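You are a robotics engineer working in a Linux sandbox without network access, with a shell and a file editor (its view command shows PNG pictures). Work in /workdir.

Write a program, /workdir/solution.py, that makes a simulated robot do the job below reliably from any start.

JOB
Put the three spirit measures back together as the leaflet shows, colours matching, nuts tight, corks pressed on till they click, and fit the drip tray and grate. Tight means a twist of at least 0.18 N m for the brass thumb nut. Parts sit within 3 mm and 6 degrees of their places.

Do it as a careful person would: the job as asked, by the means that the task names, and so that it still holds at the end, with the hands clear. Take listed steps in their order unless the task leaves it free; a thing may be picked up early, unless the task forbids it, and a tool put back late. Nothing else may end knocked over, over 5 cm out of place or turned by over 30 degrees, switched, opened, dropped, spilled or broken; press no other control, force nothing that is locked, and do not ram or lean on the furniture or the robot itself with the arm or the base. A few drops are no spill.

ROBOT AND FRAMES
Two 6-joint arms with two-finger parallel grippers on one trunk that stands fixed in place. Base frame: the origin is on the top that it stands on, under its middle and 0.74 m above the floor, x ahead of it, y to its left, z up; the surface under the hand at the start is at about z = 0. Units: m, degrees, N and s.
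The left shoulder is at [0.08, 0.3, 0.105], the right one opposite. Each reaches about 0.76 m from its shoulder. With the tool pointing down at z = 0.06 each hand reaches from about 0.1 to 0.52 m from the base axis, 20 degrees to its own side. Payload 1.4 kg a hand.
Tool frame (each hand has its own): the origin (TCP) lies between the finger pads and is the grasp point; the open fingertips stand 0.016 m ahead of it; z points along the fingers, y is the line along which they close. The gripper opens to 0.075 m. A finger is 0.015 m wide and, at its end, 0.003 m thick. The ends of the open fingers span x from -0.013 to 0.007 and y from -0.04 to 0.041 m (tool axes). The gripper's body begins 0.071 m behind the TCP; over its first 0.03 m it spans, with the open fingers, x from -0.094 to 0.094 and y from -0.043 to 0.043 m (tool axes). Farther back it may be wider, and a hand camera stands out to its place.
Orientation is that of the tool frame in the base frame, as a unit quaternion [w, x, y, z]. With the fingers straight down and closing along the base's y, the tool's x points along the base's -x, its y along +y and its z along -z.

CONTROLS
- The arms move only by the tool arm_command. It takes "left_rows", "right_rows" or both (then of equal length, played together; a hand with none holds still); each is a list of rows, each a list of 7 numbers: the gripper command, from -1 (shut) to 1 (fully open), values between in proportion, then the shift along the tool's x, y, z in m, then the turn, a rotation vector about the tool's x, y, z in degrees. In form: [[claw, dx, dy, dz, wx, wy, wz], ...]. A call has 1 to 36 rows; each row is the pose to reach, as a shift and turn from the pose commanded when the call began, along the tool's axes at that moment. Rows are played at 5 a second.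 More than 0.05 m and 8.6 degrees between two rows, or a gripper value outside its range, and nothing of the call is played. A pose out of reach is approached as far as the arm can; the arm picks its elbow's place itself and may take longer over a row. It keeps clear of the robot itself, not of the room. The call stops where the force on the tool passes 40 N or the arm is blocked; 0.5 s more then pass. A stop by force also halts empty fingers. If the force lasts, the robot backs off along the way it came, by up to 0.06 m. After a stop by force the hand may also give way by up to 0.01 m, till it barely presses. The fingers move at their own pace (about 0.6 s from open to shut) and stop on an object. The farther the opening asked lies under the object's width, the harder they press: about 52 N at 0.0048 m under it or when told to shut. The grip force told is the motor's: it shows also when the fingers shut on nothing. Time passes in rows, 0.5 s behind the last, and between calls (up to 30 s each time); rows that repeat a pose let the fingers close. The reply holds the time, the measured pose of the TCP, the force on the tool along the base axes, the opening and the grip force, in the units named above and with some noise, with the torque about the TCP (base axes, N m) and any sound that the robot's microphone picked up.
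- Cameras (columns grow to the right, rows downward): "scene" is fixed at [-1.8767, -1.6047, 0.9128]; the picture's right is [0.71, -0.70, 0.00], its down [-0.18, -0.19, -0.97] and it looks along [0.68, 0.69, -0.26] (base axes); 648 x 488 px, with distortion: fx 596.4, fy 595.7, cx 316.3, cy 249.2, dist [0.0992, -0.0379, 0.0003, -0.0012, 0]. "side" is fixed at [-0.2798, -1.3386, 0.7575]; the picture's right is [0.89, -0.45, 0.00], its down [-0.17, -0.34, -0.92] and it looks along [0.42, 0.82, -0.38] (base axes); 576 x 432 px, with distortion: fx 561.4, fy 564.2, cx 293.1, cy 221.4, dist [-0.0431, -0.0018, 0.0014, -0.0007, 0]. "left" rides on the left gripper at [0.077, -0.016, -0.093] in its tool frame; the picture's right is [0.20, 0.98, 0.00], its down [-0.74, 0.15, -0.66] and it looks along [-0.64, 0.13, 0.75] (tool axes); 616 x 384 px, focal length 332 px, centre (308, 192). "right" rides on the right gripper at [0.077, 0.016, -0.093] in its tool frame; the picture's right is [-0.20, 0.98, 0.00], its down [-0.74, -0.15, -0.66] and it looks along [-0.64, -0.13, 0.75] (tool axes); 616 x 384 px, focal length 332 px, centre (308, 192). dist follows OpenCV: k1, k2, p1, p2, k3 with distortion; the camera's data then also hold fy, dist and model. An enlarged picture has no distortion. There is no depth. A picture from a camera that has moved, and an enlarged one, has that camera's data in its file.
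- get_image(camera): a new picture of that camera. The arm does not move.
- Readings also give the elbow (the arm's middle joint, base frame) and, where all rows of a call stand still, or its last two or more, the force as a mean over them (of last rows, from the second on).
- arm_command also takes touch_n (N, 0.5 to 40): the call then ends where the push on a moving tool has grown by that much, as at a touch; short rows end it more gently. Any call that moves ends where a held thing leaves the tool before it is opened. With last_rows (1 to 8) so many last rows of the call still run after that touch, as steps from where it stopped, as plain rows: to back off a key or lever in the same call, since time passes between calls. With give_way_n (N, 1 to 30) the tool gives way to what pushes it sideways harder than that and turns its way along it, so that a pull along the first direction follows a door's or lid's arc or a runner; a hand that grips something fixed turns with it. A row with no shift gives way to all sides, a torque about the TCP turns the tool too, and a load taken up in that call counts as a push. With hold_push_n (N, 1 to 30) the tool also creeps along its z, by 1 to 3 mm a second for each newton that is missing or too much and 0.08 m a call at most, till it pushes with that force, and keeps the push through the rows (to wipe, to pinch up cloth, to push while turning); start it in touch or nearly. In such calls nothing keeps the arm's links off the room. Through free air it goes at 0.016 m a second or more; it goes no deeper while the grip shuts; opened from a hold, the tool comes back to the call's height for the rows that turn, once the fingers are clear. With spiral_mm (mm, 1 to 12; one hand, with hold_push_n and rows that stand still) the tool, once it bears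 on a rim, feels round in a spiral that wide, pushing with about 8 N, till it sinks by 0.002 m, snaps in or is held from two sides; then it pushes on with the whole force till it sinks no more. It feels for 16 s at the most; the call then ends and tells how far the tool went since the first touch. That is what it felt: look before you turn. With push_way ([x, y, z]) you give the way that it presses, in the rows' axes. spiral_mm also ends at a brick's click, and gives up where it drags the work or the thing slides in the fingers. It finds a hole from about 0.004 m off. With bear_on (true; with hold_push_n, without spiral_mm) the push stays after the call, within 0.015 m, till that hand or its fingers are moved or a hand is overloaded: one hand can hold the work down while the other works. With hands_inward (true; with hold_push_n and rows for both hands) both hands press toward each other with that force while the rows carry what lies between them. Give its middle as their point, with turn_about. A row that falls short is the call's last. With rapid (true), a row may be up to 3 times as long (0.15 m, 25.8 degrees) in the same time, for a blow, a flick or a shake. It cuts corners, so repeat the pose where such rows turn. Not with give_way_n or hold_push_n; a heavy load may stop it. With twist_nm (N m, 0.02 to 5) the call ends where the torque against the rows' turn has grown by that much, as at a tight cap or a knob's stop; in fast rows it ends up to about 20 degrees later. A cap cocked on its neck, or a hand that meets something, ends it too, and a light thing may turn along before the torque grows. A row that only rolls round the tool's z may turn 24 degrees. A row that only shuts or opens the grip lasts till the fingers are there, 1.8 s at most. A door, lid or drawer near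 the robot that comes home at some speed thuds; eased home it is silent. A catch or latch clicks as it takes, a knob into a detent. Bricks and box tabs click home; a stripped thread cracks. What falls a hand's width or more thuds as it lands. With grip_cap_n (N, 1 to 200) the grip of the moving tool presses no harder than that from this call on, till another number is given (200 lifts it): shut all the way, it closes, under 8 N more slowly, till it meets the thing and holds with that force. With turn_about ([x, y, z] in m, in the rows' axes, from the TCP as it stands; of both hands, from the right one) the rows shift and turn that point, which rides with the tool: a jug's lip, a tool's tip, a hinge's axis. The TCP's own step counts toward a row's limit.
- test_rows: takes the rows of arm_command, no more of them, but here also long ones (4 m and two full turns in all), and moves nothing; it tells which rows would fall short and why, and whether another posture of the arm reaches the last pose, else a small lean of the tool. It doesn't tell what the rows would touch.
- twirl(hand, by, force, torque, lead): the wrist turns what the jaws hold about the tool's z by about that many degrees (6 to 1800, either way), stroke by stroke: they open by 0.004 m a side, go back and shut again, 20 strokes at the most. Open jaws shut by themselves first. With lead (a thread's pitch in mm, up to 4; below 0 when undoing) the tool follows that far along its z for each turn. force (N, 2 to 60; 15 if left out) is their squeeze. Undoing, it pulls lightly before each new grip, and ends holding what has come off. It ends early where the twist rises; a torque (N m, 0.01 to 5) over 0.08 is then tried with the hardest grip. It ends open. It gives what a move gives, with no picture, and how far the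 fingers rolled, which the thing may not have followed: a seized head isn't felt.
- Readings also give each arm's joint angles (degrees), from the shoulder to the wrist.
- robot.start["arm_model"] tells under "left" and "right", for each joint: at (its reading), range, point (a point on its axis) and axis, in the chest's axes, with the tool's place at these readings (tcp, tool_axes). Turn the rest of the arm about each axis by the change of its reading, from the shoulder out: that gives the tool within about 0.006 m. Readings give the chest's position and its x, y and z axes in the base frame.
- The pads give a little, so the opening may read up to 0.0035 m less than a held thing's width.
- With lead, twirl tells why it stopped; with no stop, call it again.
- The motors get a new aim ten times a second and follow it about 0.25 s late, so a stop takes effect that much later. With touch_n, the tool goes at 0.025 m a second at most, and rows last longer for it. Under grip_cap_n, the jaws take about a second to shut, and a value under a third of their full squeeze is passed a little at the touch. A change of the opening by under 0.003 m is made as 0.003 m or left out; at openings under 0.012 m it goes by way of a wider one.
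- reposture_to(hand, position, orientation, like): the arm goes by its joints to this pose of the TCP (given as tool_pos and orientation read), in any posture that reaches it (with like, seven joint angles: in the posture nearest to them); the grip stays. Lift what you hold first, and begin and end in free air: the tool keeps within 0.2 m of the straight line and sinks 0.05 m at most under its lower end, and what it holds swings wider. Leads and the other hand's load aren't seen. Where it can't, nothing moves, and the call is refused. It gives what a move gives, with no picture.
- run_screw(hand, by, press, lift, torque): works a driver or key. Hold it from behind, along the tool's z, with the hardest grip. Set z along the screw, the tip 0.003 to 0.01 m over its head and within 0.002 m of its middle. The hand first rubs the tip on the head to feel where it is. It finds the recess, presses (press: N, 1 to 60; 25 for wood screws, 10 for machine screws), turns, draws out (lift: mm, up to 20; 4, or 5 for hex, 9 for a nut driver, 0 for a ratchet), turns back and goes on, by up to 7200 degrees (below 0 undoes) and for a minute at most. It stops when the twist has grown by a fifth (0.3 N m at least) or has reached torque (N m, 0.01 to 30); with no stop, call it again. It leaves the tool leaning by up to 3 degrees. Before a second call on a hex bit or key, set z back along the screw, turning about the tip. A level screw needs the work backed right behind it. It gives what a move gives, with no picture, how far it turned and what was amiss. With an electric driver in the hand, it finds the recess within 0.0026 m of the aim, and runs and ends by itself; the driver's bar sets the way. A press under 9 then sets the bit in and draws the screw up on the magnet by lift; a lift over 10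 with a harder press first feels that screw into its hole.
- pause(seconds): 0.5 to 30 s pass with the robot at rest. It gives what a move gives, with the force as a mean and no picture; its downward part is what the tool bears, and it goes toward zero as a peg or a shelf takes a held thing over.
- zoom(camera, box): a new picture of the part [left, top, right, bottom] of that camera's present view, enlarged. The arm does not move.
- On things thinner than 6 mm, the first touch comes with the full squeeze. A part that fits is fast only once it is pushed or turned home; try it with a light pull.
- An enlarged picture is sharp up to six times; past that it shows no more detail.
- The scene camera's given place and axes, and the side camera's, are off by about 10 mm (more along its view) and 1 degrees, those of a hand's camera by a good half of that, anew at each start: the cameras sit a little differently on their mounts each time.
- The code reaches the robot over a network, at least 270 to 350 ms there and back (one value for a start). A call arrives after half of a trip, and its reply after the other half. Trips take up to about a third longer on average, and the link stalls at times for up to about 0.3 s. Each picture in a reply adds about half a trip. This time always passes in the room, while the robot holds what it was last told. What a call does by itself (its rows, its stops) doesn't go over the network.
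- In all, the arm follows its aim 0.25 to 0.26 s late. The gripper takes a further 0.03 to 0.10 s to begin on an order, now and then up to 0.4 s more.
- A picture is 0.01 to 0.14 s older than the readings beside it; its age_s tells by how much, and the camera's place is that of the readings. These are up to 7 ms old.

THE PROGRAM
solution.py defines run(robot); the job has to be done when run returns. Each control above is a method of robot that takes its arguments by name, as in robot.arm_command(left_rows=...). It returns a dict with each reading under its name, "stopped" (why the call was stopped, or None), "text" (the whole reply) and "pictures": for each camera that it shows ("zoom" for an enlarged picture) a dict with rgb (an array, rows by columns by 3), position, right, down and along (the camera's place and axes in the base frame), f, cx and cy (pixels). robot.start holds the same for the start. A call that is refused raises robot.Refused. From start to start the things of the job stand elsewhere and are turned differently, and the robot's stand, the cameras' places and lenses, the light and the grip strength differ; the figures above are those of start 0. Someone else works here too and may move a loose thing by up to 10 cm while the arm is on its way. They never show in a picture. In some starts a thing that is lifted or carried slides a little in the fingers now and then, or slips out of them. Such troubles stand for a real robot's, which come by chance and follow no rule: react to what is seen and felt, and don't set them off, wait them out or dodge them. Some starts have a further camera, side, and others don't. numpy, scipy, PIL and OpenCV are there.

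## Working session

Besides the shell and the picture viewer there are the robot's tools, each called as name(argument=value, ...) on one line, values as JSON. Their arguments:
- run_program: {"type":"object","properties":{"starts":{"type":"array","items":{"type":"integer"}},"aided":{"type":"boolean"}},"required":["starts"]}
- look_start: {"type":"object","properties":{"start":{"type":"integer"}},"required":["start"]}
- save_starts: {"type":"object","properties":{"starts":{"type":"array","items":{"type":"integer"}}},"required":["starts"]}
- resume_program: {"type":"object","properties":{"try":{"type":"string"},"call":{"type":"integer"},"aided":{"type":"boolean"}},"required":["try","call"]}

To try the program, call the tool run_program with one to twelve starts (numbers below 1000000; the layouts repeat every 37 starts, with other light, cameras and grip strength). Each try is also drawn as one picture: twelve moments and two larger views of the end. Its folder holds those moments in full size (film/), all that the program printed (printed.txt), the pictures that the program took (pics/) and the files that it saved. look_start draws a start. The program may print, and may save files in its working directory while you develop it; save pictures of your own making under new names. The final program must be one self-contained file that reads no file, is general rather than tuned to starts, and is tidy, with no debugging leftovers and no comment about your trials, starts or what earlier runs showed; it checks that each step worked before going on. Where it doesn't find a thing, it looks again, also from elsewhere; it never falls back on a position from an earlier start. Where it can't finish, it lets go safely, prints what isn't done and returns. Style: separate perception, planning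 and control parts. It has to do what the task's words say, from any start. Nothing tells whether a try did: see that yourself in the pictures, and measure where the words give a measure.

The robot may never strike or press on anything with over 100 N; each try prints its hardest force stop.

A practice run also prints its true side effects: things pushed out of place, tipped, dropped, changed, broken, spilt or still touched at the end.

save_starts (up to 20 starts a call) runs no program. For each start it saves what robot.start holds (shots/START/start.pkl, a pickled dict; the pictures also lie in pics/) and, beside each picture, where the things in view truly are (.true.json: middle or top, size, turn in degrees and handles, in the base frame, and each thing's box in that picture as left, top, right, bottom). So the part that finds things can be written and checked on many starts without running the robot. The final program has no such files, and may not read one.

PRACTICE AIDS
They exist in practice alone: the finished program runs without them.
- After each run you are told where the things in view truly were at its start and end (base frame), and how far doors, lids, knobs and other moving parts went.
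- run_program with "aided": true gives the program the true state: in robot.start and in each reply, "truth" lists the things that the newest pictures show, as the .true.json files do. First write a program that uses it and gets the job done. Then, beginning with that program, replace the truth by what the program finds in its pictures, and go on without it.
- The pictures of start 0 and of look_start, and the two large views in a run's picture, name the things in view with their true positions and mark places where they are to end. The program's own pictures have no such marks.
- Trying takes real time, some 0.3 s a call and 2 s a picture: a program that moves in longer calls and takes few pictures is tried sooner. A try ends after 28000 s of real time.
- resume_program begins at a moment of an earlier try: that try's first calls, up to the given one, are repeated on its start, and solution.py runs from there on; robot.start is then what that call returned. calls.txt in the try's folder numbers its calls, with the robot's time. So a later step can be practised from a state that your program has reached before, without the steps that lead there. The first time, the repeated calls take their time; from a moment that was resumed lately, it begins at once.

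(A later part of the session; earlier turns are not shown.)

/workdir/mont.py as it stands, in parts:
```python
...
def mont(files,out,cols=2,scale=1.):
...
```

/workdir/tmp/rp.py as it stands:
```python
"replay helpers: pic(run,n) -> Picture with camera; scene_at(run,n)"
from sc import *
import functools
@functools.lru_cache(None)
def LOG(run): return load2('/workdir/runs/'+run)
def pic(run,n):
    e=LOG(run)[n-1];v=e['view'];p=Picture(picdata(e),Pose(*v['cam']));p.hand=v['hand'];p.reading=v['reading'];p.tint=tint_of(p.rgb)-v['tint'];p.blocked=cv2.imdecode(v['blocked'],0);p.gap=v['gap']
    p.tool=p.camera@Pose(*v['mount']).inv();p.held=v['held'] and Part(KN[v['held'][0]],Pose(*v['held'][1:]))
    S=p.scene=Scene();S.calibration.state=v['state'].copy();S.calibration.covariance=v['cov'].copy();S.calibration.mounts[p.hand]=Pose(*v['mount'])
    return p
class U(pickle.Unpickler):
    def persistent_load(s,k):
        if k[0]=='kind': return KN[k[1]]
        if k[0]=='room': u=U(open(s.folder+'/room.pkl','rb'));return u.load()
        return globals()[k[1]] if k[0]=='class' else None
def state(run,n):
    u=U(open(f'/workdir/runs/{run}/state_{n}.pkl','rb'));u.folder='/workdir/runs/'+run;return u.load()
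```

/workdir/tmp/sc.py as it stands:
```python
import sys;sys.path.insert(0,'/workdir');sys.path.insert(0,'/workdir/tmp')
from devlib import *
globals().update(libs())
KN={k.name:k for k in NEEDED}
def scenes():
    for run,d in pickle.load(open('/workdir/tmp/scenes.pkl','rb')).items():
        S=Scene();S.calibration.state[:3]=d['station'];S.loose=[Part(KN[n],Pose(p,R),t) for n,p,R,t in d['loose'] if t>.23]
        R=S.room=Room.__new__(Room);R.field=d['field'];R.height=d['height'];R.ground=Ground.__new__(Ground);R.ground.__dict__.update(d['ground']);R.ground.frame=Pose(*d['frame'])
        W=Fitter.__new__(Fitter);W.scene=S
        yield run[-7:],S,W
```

View /workdir/tmp/m.png

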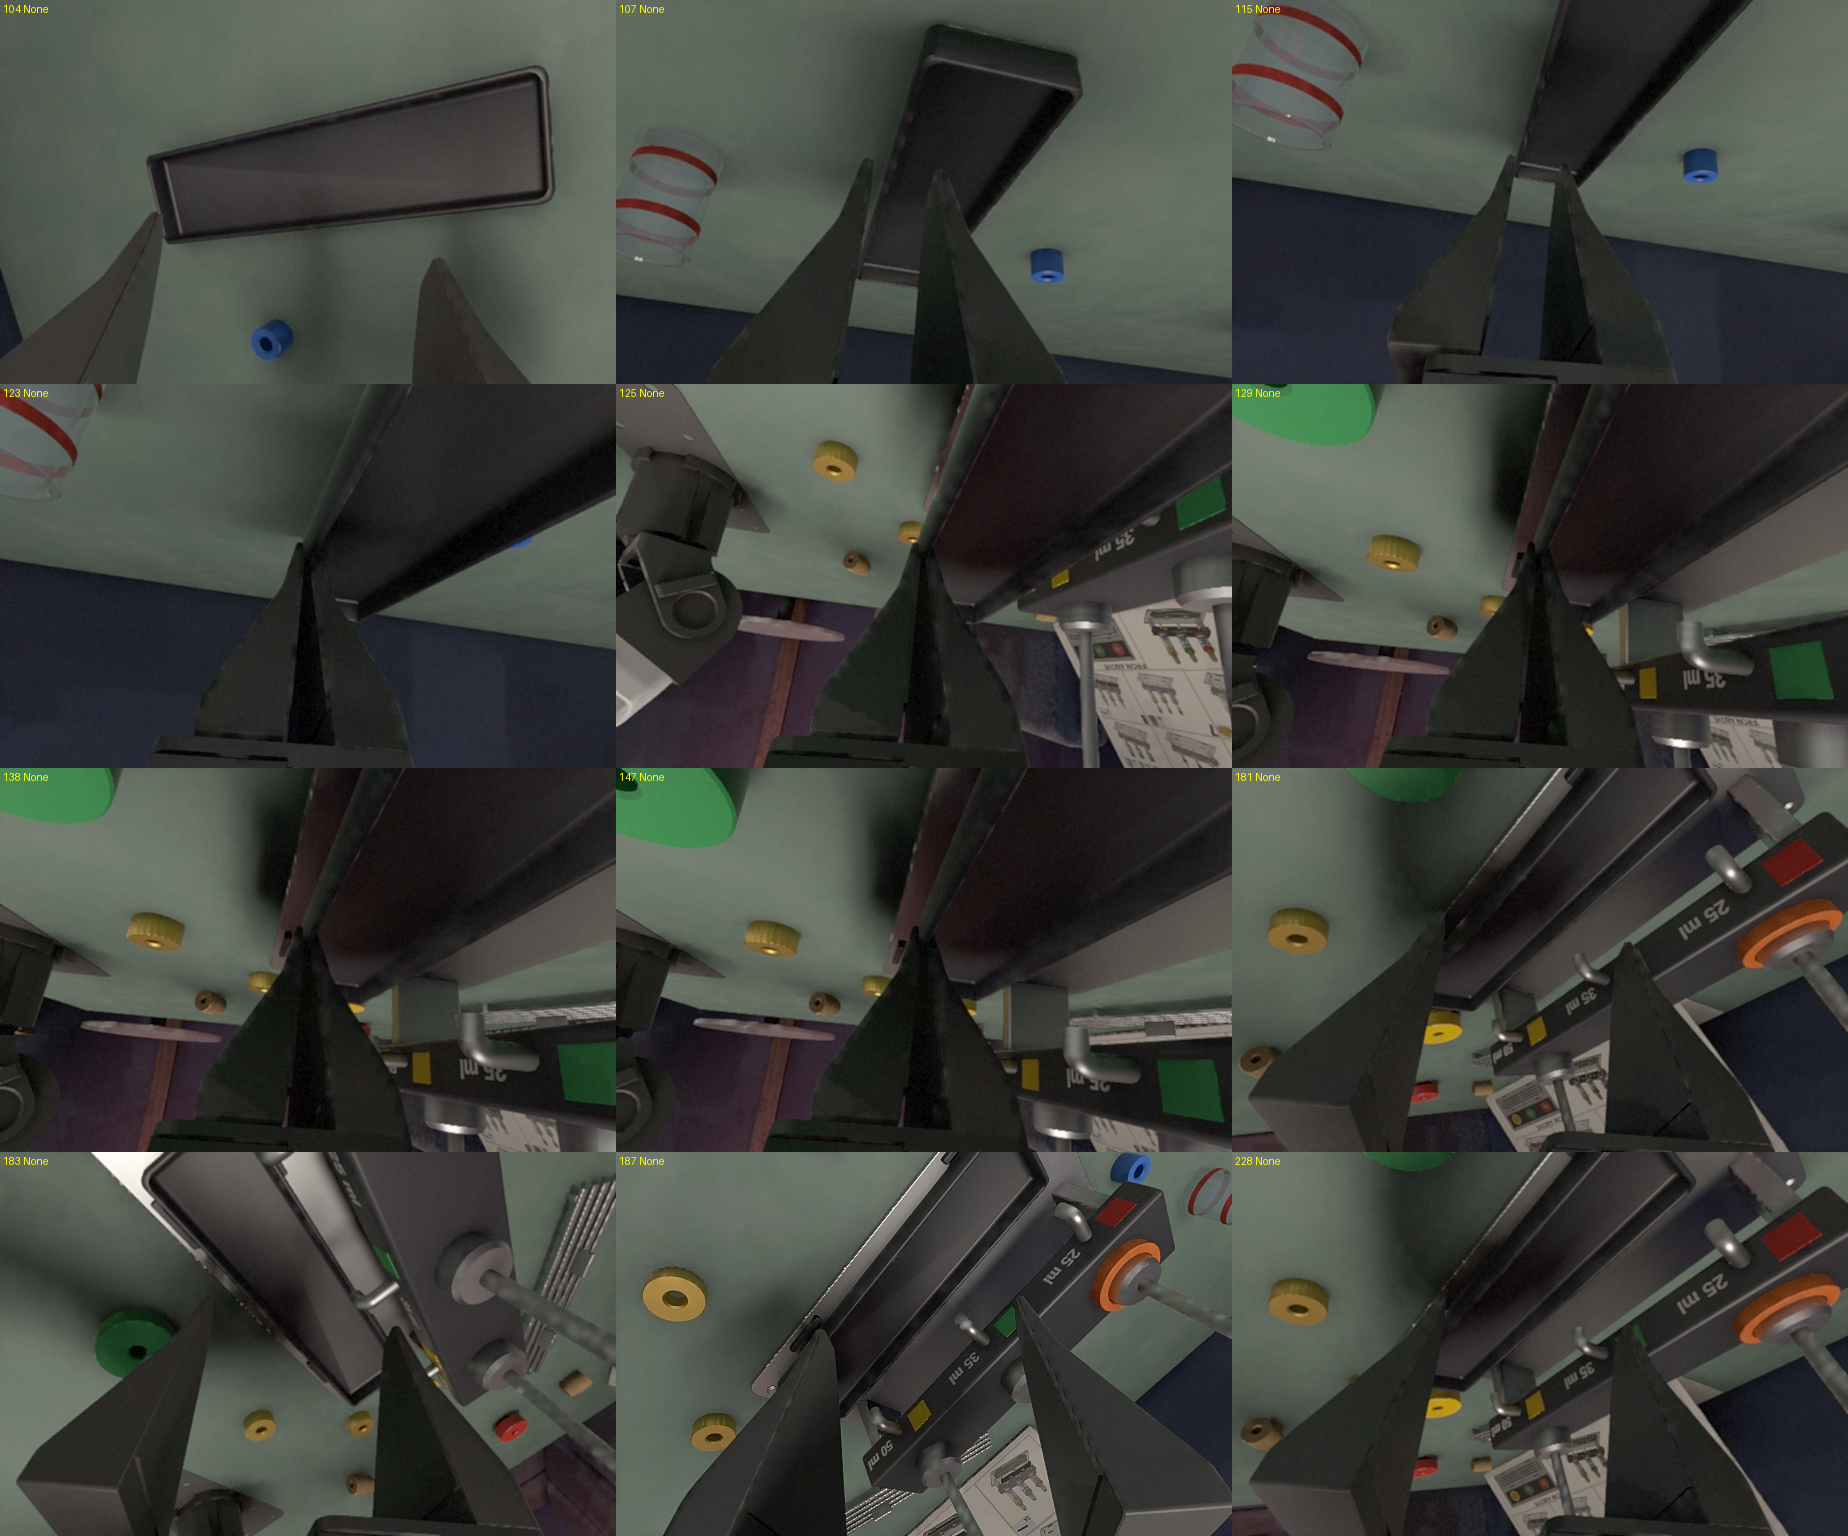

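```bash
cd /workdir; for s in 39 40 41; do echo "=== $s"; awk '/state ring red/{f=1} f' runs/027_start$s/notes.txt | grep -v "  station" | cut -c1-130; done
```

```text
=== 39
 117 == state ring red t=211 cpu=36
 121 inspect tray -> tray [0.616 0.063 0.002] [0. 0. 1.] 0.84
 121 move tray left cost 1.41 lean 30.0 None
 124 take tray left [0.9 0.9 1.7] 0.6
 132 gripped 0.0023 50.6 [-0.1 -1.2  0.9]
 134   held tray [ 0.409 -0.017  0.18 ] [-0.4 -0.3  1.3] 0.53 127 gap 0.0023
 134 bring 0.6
 136   held tray [ 0.085 -0.818 -0.11 ] [ 0.112  0.76  -0.535] 0.59 128 gap 0.0023
 139 watch 1.6
 142   held tray [-0.3 -0.2 -1.2] [ 0.119 -0.69  -0.394] 0.58 127 gap 0.0023
 143   aside [ 0.   2.9 -0.3] [0.647 0.461 0.294] 0.68 True
 147 enter 4.1 [ 0.237 -0.096  0.11 ] [-0.152 -0.168  0.077]
 148   down 0.0 at 3.8 [ 1.6 -2.5] [1.  2.  3.7]
 149   stirred 4.1 [ 3.3 -3.3] [ 0.3 -1.6  3.6]
 151   held tray [-1.8 -0.1  1. ] [-0.09  -0.587  0.473] 0.62 125 gap 0.0023
 152   aside [ 1.2  1.7 -0.7] [0.598 0.442 0.667] 0.68 True
 158 enter 4.1 [-0.465  0.457 -0.675] [ 0.096  0.033 -0.007]
 159   down 0.0 at 3.3 [ 1.7 -1.2] [-1.2 -0.3  4.6]
 160   held tray [-1.8 -0.1  0.6] [-0.118  0.025 -0.226] 0.57 126 gap 0.0023
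 161   aside [-0.   1.6 -0.2] [ 0.272  0.165 -0.088] 0.67 True
 161 seated [3.9 5.8 0.6] [ 2.7 -1.9  4.8]
 163   held tray [ 0.213 -0.038  0.519] [-0.016 -0.244 -0.171] 0.59 129 gap 0.0023
 164   aside [ 0.239  0.479 -0.388] [ 0.272 -0.27   0.071] 0.68 True
 170 enter 4.1 [ 0.086 -0.529  0.585] [-0.074 -0.087 -0.079]
 171   down 0.0 at 2.3 [ 1.6 -4.6] [-1.5  1.8  3. ]
 172   held tray [-1.3 -0.2  1.5] [ 0.178 -0.736  0.877] 0.6 126 gap 0.0023
 173   aside [ 1.   1.7 -0.7] [0.607 0.709 0.359] 0.7 True
 173 seated [6.9 6.1 1.5] [ 0.  -6.3  3.1]
 175   held tray [-1.1 -0.5  0.8] [ 0.04  -0.769  0.544] 0.6 126 gap 0.0023
 176   aside [ 0.4  2.8 -0.5] [0.807 0.445 0.478] 0.69 True
 182 enter 4.1 [-0.164 -0.335 -0.691] [ 0.049 -0.164 -0.086]
 183   down 0.0 at -1.2 [-0.8  1.5] [-2.6  3.1  4.1]
 184   held tray [-0.42   0.052  0.592] [-0.277  0.089 -0.203] 0.61 129 gap 0.0023
 185   aside [ 0.488 -0.693 -0.33 ] [-0.109 -0.072 -0.269] 0.67 True
 185 seated [1.3 0.4 0.1] [ 1.  -0.5  0.1]
 190 check tray front [1.5 1.5 1.4] [ 0.9 -1.1 -0.8] 0.63
 190 == state tray front t=305 cpu=40
 194 inspect grate -> grate [ 0.447 -0.478  0.016] [0. 0. 1.] 0.82
 194 move grate right cost 0.84 lean 30.0 None
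 197 take grate right [4.4 5.2 1.4] 0.73
 205 gripped 0.0211 50.7 [-0.154 -0.274  0.355]
 207   held grate [ 0.317 -0.315 -0.58 ] [ 0.696 -0.832  0.126] 0.76 435 gap 0.0211
 207 bring 0.3
 209   held grate [ 0.441 -0.087 -0.054] [-0.154 -0.857 -0.225] 0.78 435 gap 0.0211
 212 watch inf
 213   held grate [-0.11  -0.014  0.183] [0.045 0.124 0.064] 0.8 437 gap 0.0211
 219 enter 14.3 [-0.364 -0.584 -0.138] [-0.059 -0.121  0.245]
 220   down 7.3 at 8.6 [ 1.8 -0.2] [-0.4  0.4  4.4]
 221 watch inf
 222   held grate [ 0.127  0.127 -0.372] [ 0.192 -0.079 -0.212] 0.82 436 gap 0.0211
 228 enter 4.3 [ 1.  -1.   0.6] [-0.408 -0.324  0.146]
 229   down 0.0 at 5.1 [ 1.8 -2.3] [-1.6  1.9  9.8]
 230   stirred 5.4 [ 1.3 -2.8] [-2.9 -2.2  4.8]
 231 watch inf
 232   held grate [ 0.29  -0.068 -0.163] [ 0.3 -1.7  0.6] 0.86 431 gap 0.0211
 238 enter 4.3 [-0.007  0.232 -0.272] [-0.069  0.121 -0.076]
 239   down 0.0 at 1.2 [ 1.5 -0.5] [-1.2  1.6  6.2]
 240   held grate [ 0.085 -0.099 -0.177] [0.194 0.021 0.069] 0.83 428 gap 0.0211
 240 seated [2.4 3.1 0.5] [ 1.7 -1.   2.1]
 241 watch inf
 242   held grate [-0.194  0.122  0.317] [-0.05  -0.139  0.123] 0.84 431 gap 0.0211
 248 enter 4.3 [-0.806 -0.147 -0.018] [-0.095  0.049  0.101]
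 249   down 0.0 at 1.4 [ 0.9 -1.5] [-1.8  0.2  6.3]
 250   held grate [ 0.064 -0.041 -0.155] [0.056 0.021 0.   ] 0.84 430 gap 0.0211
 250 seated [2.  3.1 0.5] [ 1.1 -1.6  2.2]
 251 watch inf
 252   held grate [0.008 0.    0.014] [-0.122 -0.069  0.026] 0.85 430 gap 0.0211
 253 enter 4.3 [0.256 0.093 0.762] [-0.101 -0.097  0.056]
 254   down 0.0 at 0.1 [1.3 1.2] [-1.7  1.8  7. ]
 255   held grate [ 0.029 -0.076 -0.119] [-0.244 -0.01   0.121] 0.87 429 gap 0.0211
 255 seated [2.3 1.5 0.6] [1.3 1.8 0.3]
 262 check grate front [1.3 0.5 0.1] [-0.36   0.359  0.2  ] 0.86
 262 == state grate front t=403 cpu=43
=== 40
 103 == state ring red t=213 cpu=41
 107 inspect tray -> tray [0.255 0.248 0.005] [0. 0. 1.] 0.86
 107 move tray left cost 4.19 lean 10.0 None
 110 take tray left [-1.2  4.6 -2.9] 0.76
 120 gripped 0.0023 54.4 [-0.5 -2.   4. ]
 122   held tray [ 1.6  0.  -3.1] [-0.5  2.1 -0.3] 0.69 219 gap 0.0023
 122 bring 3.7
 124   held tray [ 0.2 -0.1 -1.9] [ 0.051 -0.936 -0.11 ] 0.61 218 gap 0.0023
 127 watch 1.3
 131   held tray [ 0.2  0.2 -1.4] [ 0.01   0.675 -0.354] 0.21 212 gap 0.0023
 131 TROUBLE the tray does not show in the fingers
 136 check tray front [ 1.7 -0.6  1. ] [ 0.9 -1.  -1.7] 0.54
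 136 == state tray front t=275 cpu=47
 140 inspect grate -> grate [ 0.254 -0.392  0.013] [0. 0. 1.] 0.85
 140 move grate right cost 0.93 lean 30.0 None
 143 take grate right [ 1.8 -2.2  2.3] 0.76
 148 gripped 0.0213 53.7 [-1.7 -0.7 -0.7]
 150   held grate [ 0.1 -0.4 -1.4] [ 0.8  1.4 -0.1] 0.69 426 gap 0.0213
 150 bring 0.4
 152   held grate [ 1.6 -0.2 -1.5] [ 0.479 -0.768  0.153] 0.73 422 gap 0.0213
 155 watch 7.6
 159   held grate [-0.206 -0.255  0.319] [-0.169  0.022 -0.031] 0.78 420 gap 0.0213
 160   aside [ 3.5  1.2 -1.8] [ 0.616 -0.762 -0.152] 0.72 True
 163 enter 14.3 [ 0.166 -0.025  0.81 ] [ 0.01   0.029 -0.147]
 164   down 7.3 at 0.9 [-2.8 -0.7] [ 1.5 -0.6  0.5]
 166   held grate [ 0.272 -0.24  -0.529] [0.123 0.19  0.106] 0.79 422 gap 0.0213
 167   aside [ 0.783  0.3   -0.438] [ 0.206 -0.121  0.093] 0.7 True
 172 enter 4.3 [0.1   0.044 0.454] [ 0.025 -0.202 -0.067]
 173   down 0.0 at -0.6 [-0.172 -0.562] [ 0.1 -0.5  6.5]
 174   held grate [ 0.6  0.2 -1. ] [-0.201  0.435 -0.076] 0.82 423 gap 0.0213
 175   aside [-0.5 -2.9  1.7] [ 0.025  0.243 -0.377] 0.65 True
 175 seated [5.9 2.8 0.8] [-4.5 -2.2  2.1]
 180 check grate front [1.2 7.9 0.3] [-0.5  0.3  7.8] 0.54
 184 check grate front [7.2 8.4 2.5] [-4.2 -1.1  4.5] 0.54
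 186 check grate front [1.3 0.2 0.1] [-0.789 -0.511  0.016] 0.71
 186 == state grate front t=353 cpu=50
=== 41
 116 == state ring red t=232 cpu=42
 120 inspect tray -> tray [0.606 0.167 0.01 ] [0. 0. 1.] 0.67
 120 move tray left cost 1.7 lean 30.0 None
 123 take tray left [12.  -5.6  3. ] 0.5
 131 gripped 0.0 41.6 [ 8.1 -1.2 15.3]
 133   held tray [ 2.2 -0.2 -0.3] [-0.1 35.2  1.5] 0.53 112 gap 0.0
 133 bring inf
 133 TROUBLE the tray sits too badly in the fingers
 133 TROUBLE there is no place to lay the tray
 133 TROUBLE there is no place to lay the tray
 133 TROUBLE there is no place to lay the tray
 133 TROUBLE there is no place to lay the tray
 133 TROUBLE there is no place to lay the tray
 133 TROUBLE there is no place to lay the tray
 133 TROUBLE there is no place to lay the tray
 133 TROUBLE there is no place to lay the tray
 133 TROUBLE there is no place to lay the tray
```

```bash
cd /workdir; for s in 48 45; do echo "=== $s"; awk '/state ring red/{f=1} f' runs/027_start$s/notes.txt | grep -v "  station\|  held" | cut -c1-110 | head -90; done
```

```text
=== 48
 112 == state ring red t=216 cpu=40
 116 inspect tray -> tray [0.503 0.179 0.005] [0. 0. 1.] 0.77
 116 move tray left cost 1.45 lean 30.0 None
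 119 take tray left [ 1.8 -3.6 -0.7] 0.67
 124 gripped 0.0022 54.3 [-1.1  0.7  2.6]
 126 bring 0.7
 131 watch inf
 138 enter 4.1 [-0.615  0.541  0.767] [-0.026  0.043  0.076]
 139   down 0.0 at -0.4 [0.7 1.5] [-0.1  1.5  2.3]
 140 seated [2.8 7.8 2.1] [0.4 2.5 3.7]
 141 watch inf
 148 enter 4.1 [ 0.3 -1.3  2.6] [-0.508 -0.005 -0.163]
 149   down 0.0 at -0.1 [-0.835  0.94 ] [ 1.3 -1.3  2.9]
 150 seated [1.8 2.6 0.7] [0.  1.7 1.3]
 157 check tray front [ 2.4 -0.2  0.2] [ 0.3  2.2 -0.5] 0.67
 157 == state tray front t=279 cpu=42
 161 inspect grate -> grate [ 0.367 -0.486  0.009] [0. 0. 1.] 0.76
 161 move grate right cost 0.88 lean 30.0 None
 164 take grate right [0.4 1.5 3. ] 0.73
 175 gripped 0.0213 54.6 [-1.   0.5 -0.4]
 177 bring 0.4
 182 watch inf
 189 enter 14.3 [0.7 0.8 1.7] [ 0.274 -0.121  0.045]
 190   down 7.3 at 12.0 [1.6 1.3] [-0.6  0.7  8.2]
 191   stirred 11.1 [4.8 3.4] [-1.3 -1.4  3.8]
 192 watch inf
 199 enter 4.3 [-0.7  2.6  0.1] [0.426 0.113 0.478]
 200   down 0.0 at 7.6 [2.8 1.4] [-2.5  0.7 11.2]
 201   stirred 7.2 [3.3 2.6] [-1.1 -4.   7.2]
 202 watch inf
 209 enter 4.3 [0.2 0.6 1.1] [ 0.245 -0.044  0.131]
 210   down 0.0 at 7.7 [0.698 0.203] [-1.2  0.7 11.3]
 211   stirred 4.8 [-0.992 -0.688] [-2.4 -2.1  7.3]
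 212 watch inf
 217 enter 4.3 [-15.3 -10.2   3.6] [-2.2  3.1  1.2]
 218   # the right forearm leant on something, up to 12 N
 218   down 0.0 at 11.3 [-17.6 -10.2] [-2.8  0.2 13.3]
 219   # the right forearm leant on something, up to 12 N
 219   stirred 10.6 [-17.4  -9.6] [-4.5 -4.3  8.5]
 220 watch inf
 221 TROUBLE the pose is out of reach
 228 check grate front [12.5 13.6  2.6] [ -3.2 -12.   11.2] 0.49
 230 check grate front [ 9.2 12.6  3.1] [-4.5 -4.4  7.7] 0.44
 233 check grate front [ 6.1 14.3  6.7] [-2.7  0.7  6.5] 0.5
 235 check grate front [ 3.1 13.   0.9] [ 2.4  1.5 12.2] 0.51
 235 retake grate left 1.13 -30.0
 238 take grate left [-11.5  -1.5   1.6] 0.62
 243 gripped 0.0213 54.0 [ 0.669  0.718 -0.492]
 246 watch inf
 253 enter 14.3 [0.7 0.4 1.1] [-0.101  0.187  0.122]
 254   down 7.3 at 11.1 [0.  1.1] [0.1 1.  3.1]
 255   stirred 11.1 [3.4 1. ] [-0.7 -1.6  0.8]
 256 watch 7.4
 260   aside [ 0.05   0.011 -0.735] [-0.1  2.1  0. ] 0.64 True
 266 enter 4.3 [2.  0.4 2.4] [ 0.001 -0.599  0.074]
 267   down 0.0 at 9.7 [ 3.4 -0.2] [0.4 1.5 4.7]
 268   stirred 10.5 [ 5.8 -0.6] [ 0.2 -2.4  2.6]
 271   aside [0.2 0.6 1.3] [ 0.38   0.402 -0.109] 0.63 True
 277 enter 4.3 [ 0.7 -0.1  2.2] [ 0.091 -0.57  -0.073]
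 278   down 0.0 at 9.0 [4.  0.3] [-0.9 -0.5  4.7]
 279   stirred 9.1 [ 5.9 -1.1] [-1.  -2.6  3.5]
 282   aside [ 0.357 -0.437  0.048] [ 0.2  2.2 -0. ] 0.59 True
 288 enter 4.3 [1.4 1.2 2.2] [-0.072 -0.556  0.141]
 289   down 0.0 at 8.9 [2.4 0.7] [-0.2  0.7  5.6]
 290   stirred 9.0 [ 5.9 -0.7] [ 0.5 -3.1  4.6]
 293   aside [ 0.7 -0.2  1.2] [ 0.6  2.8 -0.2] 0.57 True
 299 enter 4.3 [1.2 0.2 1.8] [ 0.136 -0.663 -0.025]
 300   down 0.0 at 9.1 [3.7 0.2] [-0.9  0.   5.3]
 301   stirred 9.5 [ 5.1 -0.7] [ 0.  -2.2  1.9]
 304   aside [ 0.9 -0.3  1.2] [-0.1  3.4 -0.2] 0.58 True
 310 enter 4.3 [1.  0.4 1.6] [-0.052 -0.834  0.035]
 311   down 0.0 at 8.8 [4.6 1.4] [-0.4 -1.1  4.8]
 312   stirred 9.1 [ 3.7 -0.2] [-0.3 -1.9  1.9]
 312 TROUBLE the grate does not go down into its place
 317 check grate front [1.8 0.5 0.3] [ 1.1  0.8 -0. ] 0.83
 317 == state grate front t=556 cpu=49
=== 45
 104 == state ring red t=207 cpu=38
 108 inspect tray -> tray [ 0.361  0.21  -0.006] [0. 0. 1.] 0.68
 108 move tray left cost 1.42 lean 30.0 None
 111 take tray left [ 1.8 -8.3  7.7] 0.63
 119 gripped 0.0022 53.1 [ 4.  -0.1  5.2]
 121 bring 0.5
 126 watch 2.5
 131   aside [-7.7  2.   2.6] [-0.004  0.138  0.202] 0.59 True
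 137 enter 4.1 [ 1.1 -0.3 -2.1] [-0.167  0.053  0.157]
 138   down 0.0 at 0.1 [ 0.1 -1.4] [-0.9  1.3  3. ]
 140   aside [-2.3  2.   0.9] [0.155 0.566 0.13 ] 0.69 True
 140 seated [ 3.8 -0.   0.7] [ 1.5  2.5 -1.1]
 145 check tray front [2.5 9.6 3.4] [0.1 1.2 4.3] 0.46
 149 check tray front [ 7.9 -4.5  2.1] [ 6.   1.4 -8.4] 0.5
 151 check tray front [ 2.4 -1.   0.4] [-0.   2.2 -1.7] 0.49
 154 check tray front [ 4.9 -1.5  1.1] [ 2.8 -1.2 -3.6] 0.52
 154 retake tray left 2.07 40.0
 158 take tray left [-4.9 -0.7  4.1] 0.58
 164 gripped 0.0022 52.4 [0.324 0.518 0.513]
 167 watch 3.3
 171   aside [-0.1 -2.1 -0.7] [ 0.3 -1.8  1.2] 0.57 True
 177 enter 4.1 [-0.1  0.  -1.9] [ 0.169  0.221 -0.066]
 178   down 0.0 at -0.1 [-1.4  0.6] [0.1 0.3 3.1]
 180   aside [ 0.1 -8.9 -1. ] [-0.682 -0.591 -0.309] 0.6 True
 180 seated [2.7 1.4 1.2] [1.5 1.8 0.1]
 185 check tray front [1.9 0.3 1. ] [ 1.3 -0.6 -1.5] 0.63
 185 == state tray front t=335 cpu=43
 189 inspect grate -> grate [ 0.427 -0.556  0.017] [0. 0. 1.] 0.78
 189 move grate right cost 0.87 lean 40.0 None
 192 take grate right [-3.  -1.3 -1. ] 0.64
 200 gripped 0.0215 53.0 [-0.  -0.2  1. ]
 202 bring 0.2
 207 watch inf
 214 enter 14.3 [-0.6 -1.  -1.4] [-0.242  0.235 -0.269]
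 215   down 7.3 at 8.2 [-5.7 -2.9] [-5.3 -0.7  7.1]
 216 watch inf
 223 enter 4.3 [-2.7 -0.9  0. ] [-0.331  0.57   0.396]
 224   down 0.0 at 7.3 [-3.7 -1.1] [-7.8 -2.  14.1]
 225   stirred 4.2 [-5.4 -0.5] [-6.5 -3.2  9. ]
 226 watch inf
 233 enter 4.3 [-6.2 -1.5 -3.1] [-0.5  1.3  0.7]
 234   down 0.0 at 3.3 [-6.9 -1.7] [-6.9 -0.7 13. ]
 235 seated [7.6 6.3 2.3] [-6.4 -2.4  3.4]
 236 watch inf
 243 enter 4.3 [-3.6 -1.5 -2.6] [-0.361  0.788  0.429]
 244   down 0.0 at 3.8 [-4.1 -1.8] [-7.6 -0.3 12. ]
 245   stirred 3.2 [-3.5 -1.2] [-6.3 -3.7  6.3]
 246 seated [4.9 6.4 2.3] [-2.9 -2.2  3.6]
 247 watch inf
 254 enter 4.3 [-2.2 -1.2 -1.7] [-0.429  0.663  0.459]
 255   down 0.0 at 3.0 [-2.4 -2.9] [-4.9 -1.7 10.3]
 256 seated [5.6 6.  2.1] [-2.7 -3.5  3.2]
 257 watch inf
 264 enter 4.3 [-2.2 -0.2 -2.3] [-0.48   0.659  0.552]
 265   down 0.0 at 2.6 [-2.4 -1.4] [-5.   1.2 10.5]
 266 seated [4.  5.9 1.8] [-1.9 -1.7  3.6]
 266 TROUBLE the grate does not go down into its place
 273 check grate front [5.7 6.8 1.5] [-1.7 -5.   4.1] 0.72
 275 check grate front [12.2 18.3  4.4] [-10.1  -4.9  13.9] 0.54
 279 check grate front [4.7 1.  0.9] [ 0.1 -4.1  0.2] 0.61
 279 retake grate right 1.08 40.0
 283 take grate right [2.6 2.  0. ] 0.66
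 291 gripped 0.0215 53.1 [0.073 0.259 0.094]
 294 watch inf
 301 enter 14.3 [-1.  -0.6 -1.4] [-0.355  0.095  0.168]
 302   down 7.3 at 14.3 [ 1.2 -0.9] [-5.5  0.7 10.3]
 303   stirred 14.3 [2.5 0.9] [-3.3 -2.8  7. ]
 304 watch inf
 311 enter 14.3 [-0.879  0.839 -0.683] [0.22  0.086 0.196]
 312   down 7.3 at 14.4 [ 1.9 -0. ] [-4.5 -0.1  9.9]
 313   stirred 14.5 [2.3 1.4] [-3.7 -1.6  6.5]
 314 watch inf
 321 enter 14.3 [-0.078 -0.563 -0.555] [ 0.019 -0.055 -0.11 ]
 322   down 7.3 at 14.2 [5.6 1.4] [-0.6 -0.3  7.2]
 323   stirred 14.1 [7.1 4.3] [-1.1 -2.3  2.7]
 324 watch inf
 329 enter 14.3 [ 0.506 -0.075  0.293] [ 0.065 -0.077 -0.023]
 330   down 7.3 at 13.8 [ 1.6 -0.1] [-3.1 -0.1  8.7]
 331   stirred 14.0 [4.2 1.6] [-3.3 -1.5  6.1]
 332 watch inf
 337 enter 14.3 [ 0.185  0.327 -0.707] [-0.066 -0.061 -0.118]
 338   down 7.3 at 13.8 [4.  0.1] [-2.5  0.   8.2]
 339   stirred 13.6 [3.8 0.5] [-1.7  1.4  5.2]
 339 TROUBLE the grate does not go down into its place
 346 check grate front [ 8.6 22.6  3.4] [ 0.9 -6.  16.6] 0.54
 348 check grate front [11.  32.3  4.5] [-3.  -7.8 25.9] 0.47
 351 check grate front [ 8.2 29.8  3.1] [-2.3  1.2 25.2] 0.41
 353 check grate front [16.1  0.6  1.1] [ 8.2  5.  -1.4] 0.45
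 353 retake grate left 1.23 40.0
 356 take grate left [ 0.3  4.  -1. ] 0.55
```

```bash
cd /workdir/tmp; cat > v2.py <<'E'
from rp import *
L=LOG('027_start47')
for n in (104,129,138,181,263,299,357):
    t=L[n-1]['out'].get('truth')
    print(n,[ (x['name']) for x in t])
    for x in t:
        if any(k in x['name'] for k in ('tray','grate','stat','base','bank')): print('   ',x)
E
python3 v2.py; cat ../runs/027_start47/printed.txt | tail -30; ls ../runs/027_start47/pics | head; ls ../shots/0 ../shots/0/pics
```

```text
104 ['orange seal ring', 'blue float', 'red-banded sight tube', 'red measure head', 'orange seal ring', 'blue float', 'green-banded sight tube', 'green measure head', 'orange seal ring', 'blue float', 'yellow-banded sight tube', 'yellow measure head', 'black drip tray', 'steel drip grate', 'brass thumb nut', 'bottle cork']
    {'name': 'black drip tray', 'centre': [0.455, 0.2, 0.009], 'size': [0.22, 0.055, 0.017], 'yaw': 0.0, 'tilt': 0, 'foot_top_z': [0.0, 0.017]}
    {'name': 'steel drip grate', 'centre': [0.461, -0.337, 0.013], 'size': [0.211, 0.046, 0.026], 'yaw': -116.0, 'tilt': 0, 'foot_top_z': [0.0, 0.026]}
129 ['orange seal ring', 'blue float', 'red-banded sight tube', 'red measure head', 'orange seal ring', 'blue float', 'green-banded sight tube', 'green measure head', 'orange seal ring', 'blue float', 'yellow-banded sight tube', 'yellow measure head', 'black drip tray', 'steel drip grate', 'brass thumb nut', 'bottle cork']
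    {'name': 'black drip tray', 'centre': [0.274, -0.148, 0.019], 'size': [0.22, 0.055, 0.017], 'yaw': -90.0, 'tilt': 0, 'foot_top_z': [0.01, 0.028]}
    {'name': 'steel drip grate', 'centre': [0.461, -0.337, 0.013], 'size': [0.211, 0.046, 0.026], 'yaw': -116.0, 'tilt': 0, 'foot_top_z': [0.0, 0.026]}
138 ['orange seal ring', 'blue float', 'red-banded sight tube', 'red measure head', 'orange seal ring', 'blue float', 'green-banded sight tube', 'green measure head', 'orange seal ring', 'blue float', 'yellow-banded sight tube', 'yellow measure head', 'black drip tray', 'steel drip grate', 'brass thumb nut', 'bottle cork']
    {'name': 'black drip tray', 'centre': [0.275, -0.157, 0.016], 'size': [0.22, 0.055, 0.017], 'yaw': -90.0, 'tilt': 2, 'foot_top_z': [0.005, 0.028]}
    {'name': 'steel drip grate', 'centre': [0.461, -0.337, 0.013], 'size': [0.211, 0.046, 0.026], 'yaw': -116.0, 'tilt': 0, 'foot_top_z': [0.0, 0.026]}
181 ['orange seal ring', 'blue float', 'red-banded sight tube', 'red measure head', 'orange seal ring', 'blue float', 'green-banded sight tube', 'green measure head', 'orange seal ring', 'blue float', 'yellow-banded sight tube', 'yellow measure head', 'black drip tray', 'steel drip grate', 'brass thumb nut', 'bottle cork']
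    {'name': 'black drip tray', 'centre': [0.276, -0.158, 0.016], 'size': [0.22, 0.055, 0.017], 'yaw': -90.0, 'tilt': 1, 'foot_top_z': [0.005, 0.027]}
    {'name': 'steel drip grate', 'centre': [0.461, -0.337, 0.013], 'size': [0.211, 0.046, 0.026], 'yaw': -116.0, 'tilt': 0, 'foot_top_z': [0.0, 0.026]}
263 ['orange seal ring', 'blue float', 'red-banded sight tube', 'red measure head', 'orange seal ring', 'blue float', 'green-banded sight tube', 'green measure head', 'orange seal ring', 'yellow-banded sight tube', 'yellow measure head', 'black drip tray', 'steel drip grate', 'brass thumb nut', 'bottle cork', 'brass thumb nut']
    {'name': 'black drip tray', 'centre': [0.275, -0.178, 0.016], 'size': [0.22, 0.055, 0.017], 'yaw': -90.0, 'tilt': 1, 'foot_top_z': [0.005, 0.028]}
    {'name': 'steel drip grate', 'centre': [0.461, -0.337, 0.013], 'size': [0.211, 0.046, 0.026], 'yaw': -116.0, 'tilt': 0, 'foot_top_z': [0.0, 0.026]}
299 ['orange seal ring', 'blue float', 'red-banded sight tube', 'red measure head', 'orange seal ring', 'blue float', 'green-banded sight tube', 'green measure head', 'orange seal ring', 'blue float', 'yellow-banded sight tube', 'yellow measure head', 'black drip tray', 'steel drip grate', 'brass thumb nut', 'bottle cork']
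    {'name': 'black drip tray', 'centre': [0.274, -0.178, 0.016], 'size': [0.22, 0.055, 0.017], 'yaw': -90.0, 'tilt': 1, 'foot_top_z': [0.005, 0.028]}
    {'name': 'steel drip grate', 'centre': [0.273, -0.152, 0.03], 'size': [0.211, 0.046, 0.026], 'yaw': -90.0, 'tilt': 1, 'foot_top_z': [0.016, 0.044]}
357 ['orange seal ring', 'blue float', 'red-banded sight tube', 'red measure head', 'orange seal ring', 'blue float', 'green-banded sight tube', 'green measure head', 'orange seal ring', 'blue float', 'yellow-banded sight tube', 'yellow measure head', 'black drip tray', 'steel drip grate', 'brass thumb nut', 'bottle cork']
    {'name': 'black drip tray', 'centre': [0.276, -0.177, 0.016], 'size': [0.22, 0.055, 0.017], 'yaw': -90.0, 'tilt': 1, 'foot_top_z': [0.005, 0.028]}
    {'name': 'steel drip grate', 'centre': [0.276, -0.149, 0.026], 'size': [0.211, 0.046, 0.026], 'yaw': -90.0, 'tilt': 0, 'foot_top_z': [0.013, 0.04]}
t=583 calls=359 107 the tray is no longer there; 174 the tray does not go down into its place
000_left.json
000_left.png
000_right.json
000_right.png
000_scene.json
000_scene.png
000_side.json
000_side.png
010_zoom.json
010_zoom.png
../shots/0:
pics
start.pkl

../shots/0/pics:
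000_left.json
000_left.png
000_left.true.json
000_right.json
000_right.png
000_right.true.json
000_scene.json
000_scene.png
000_scene.true.json
000_side.json
000_side.png
000_side.true.json
```

```bash
cd /workdir/tmp; cat > v3.py <<'E'
from rp import *
ims=[]
for run,n in (('027_start47',104),('027_start47',107),('027_start47',267),('027_start47',270),('027_start47',357),('027_start39',262),('027_start39',190),('027_start39',143)):
    ims.append(gam(pic(run,n).rgb,.6))
mont(ims,'/workdir/tmp/m.png',2,1.5)
E
python3 v3.py
```

```text
(no output)
```

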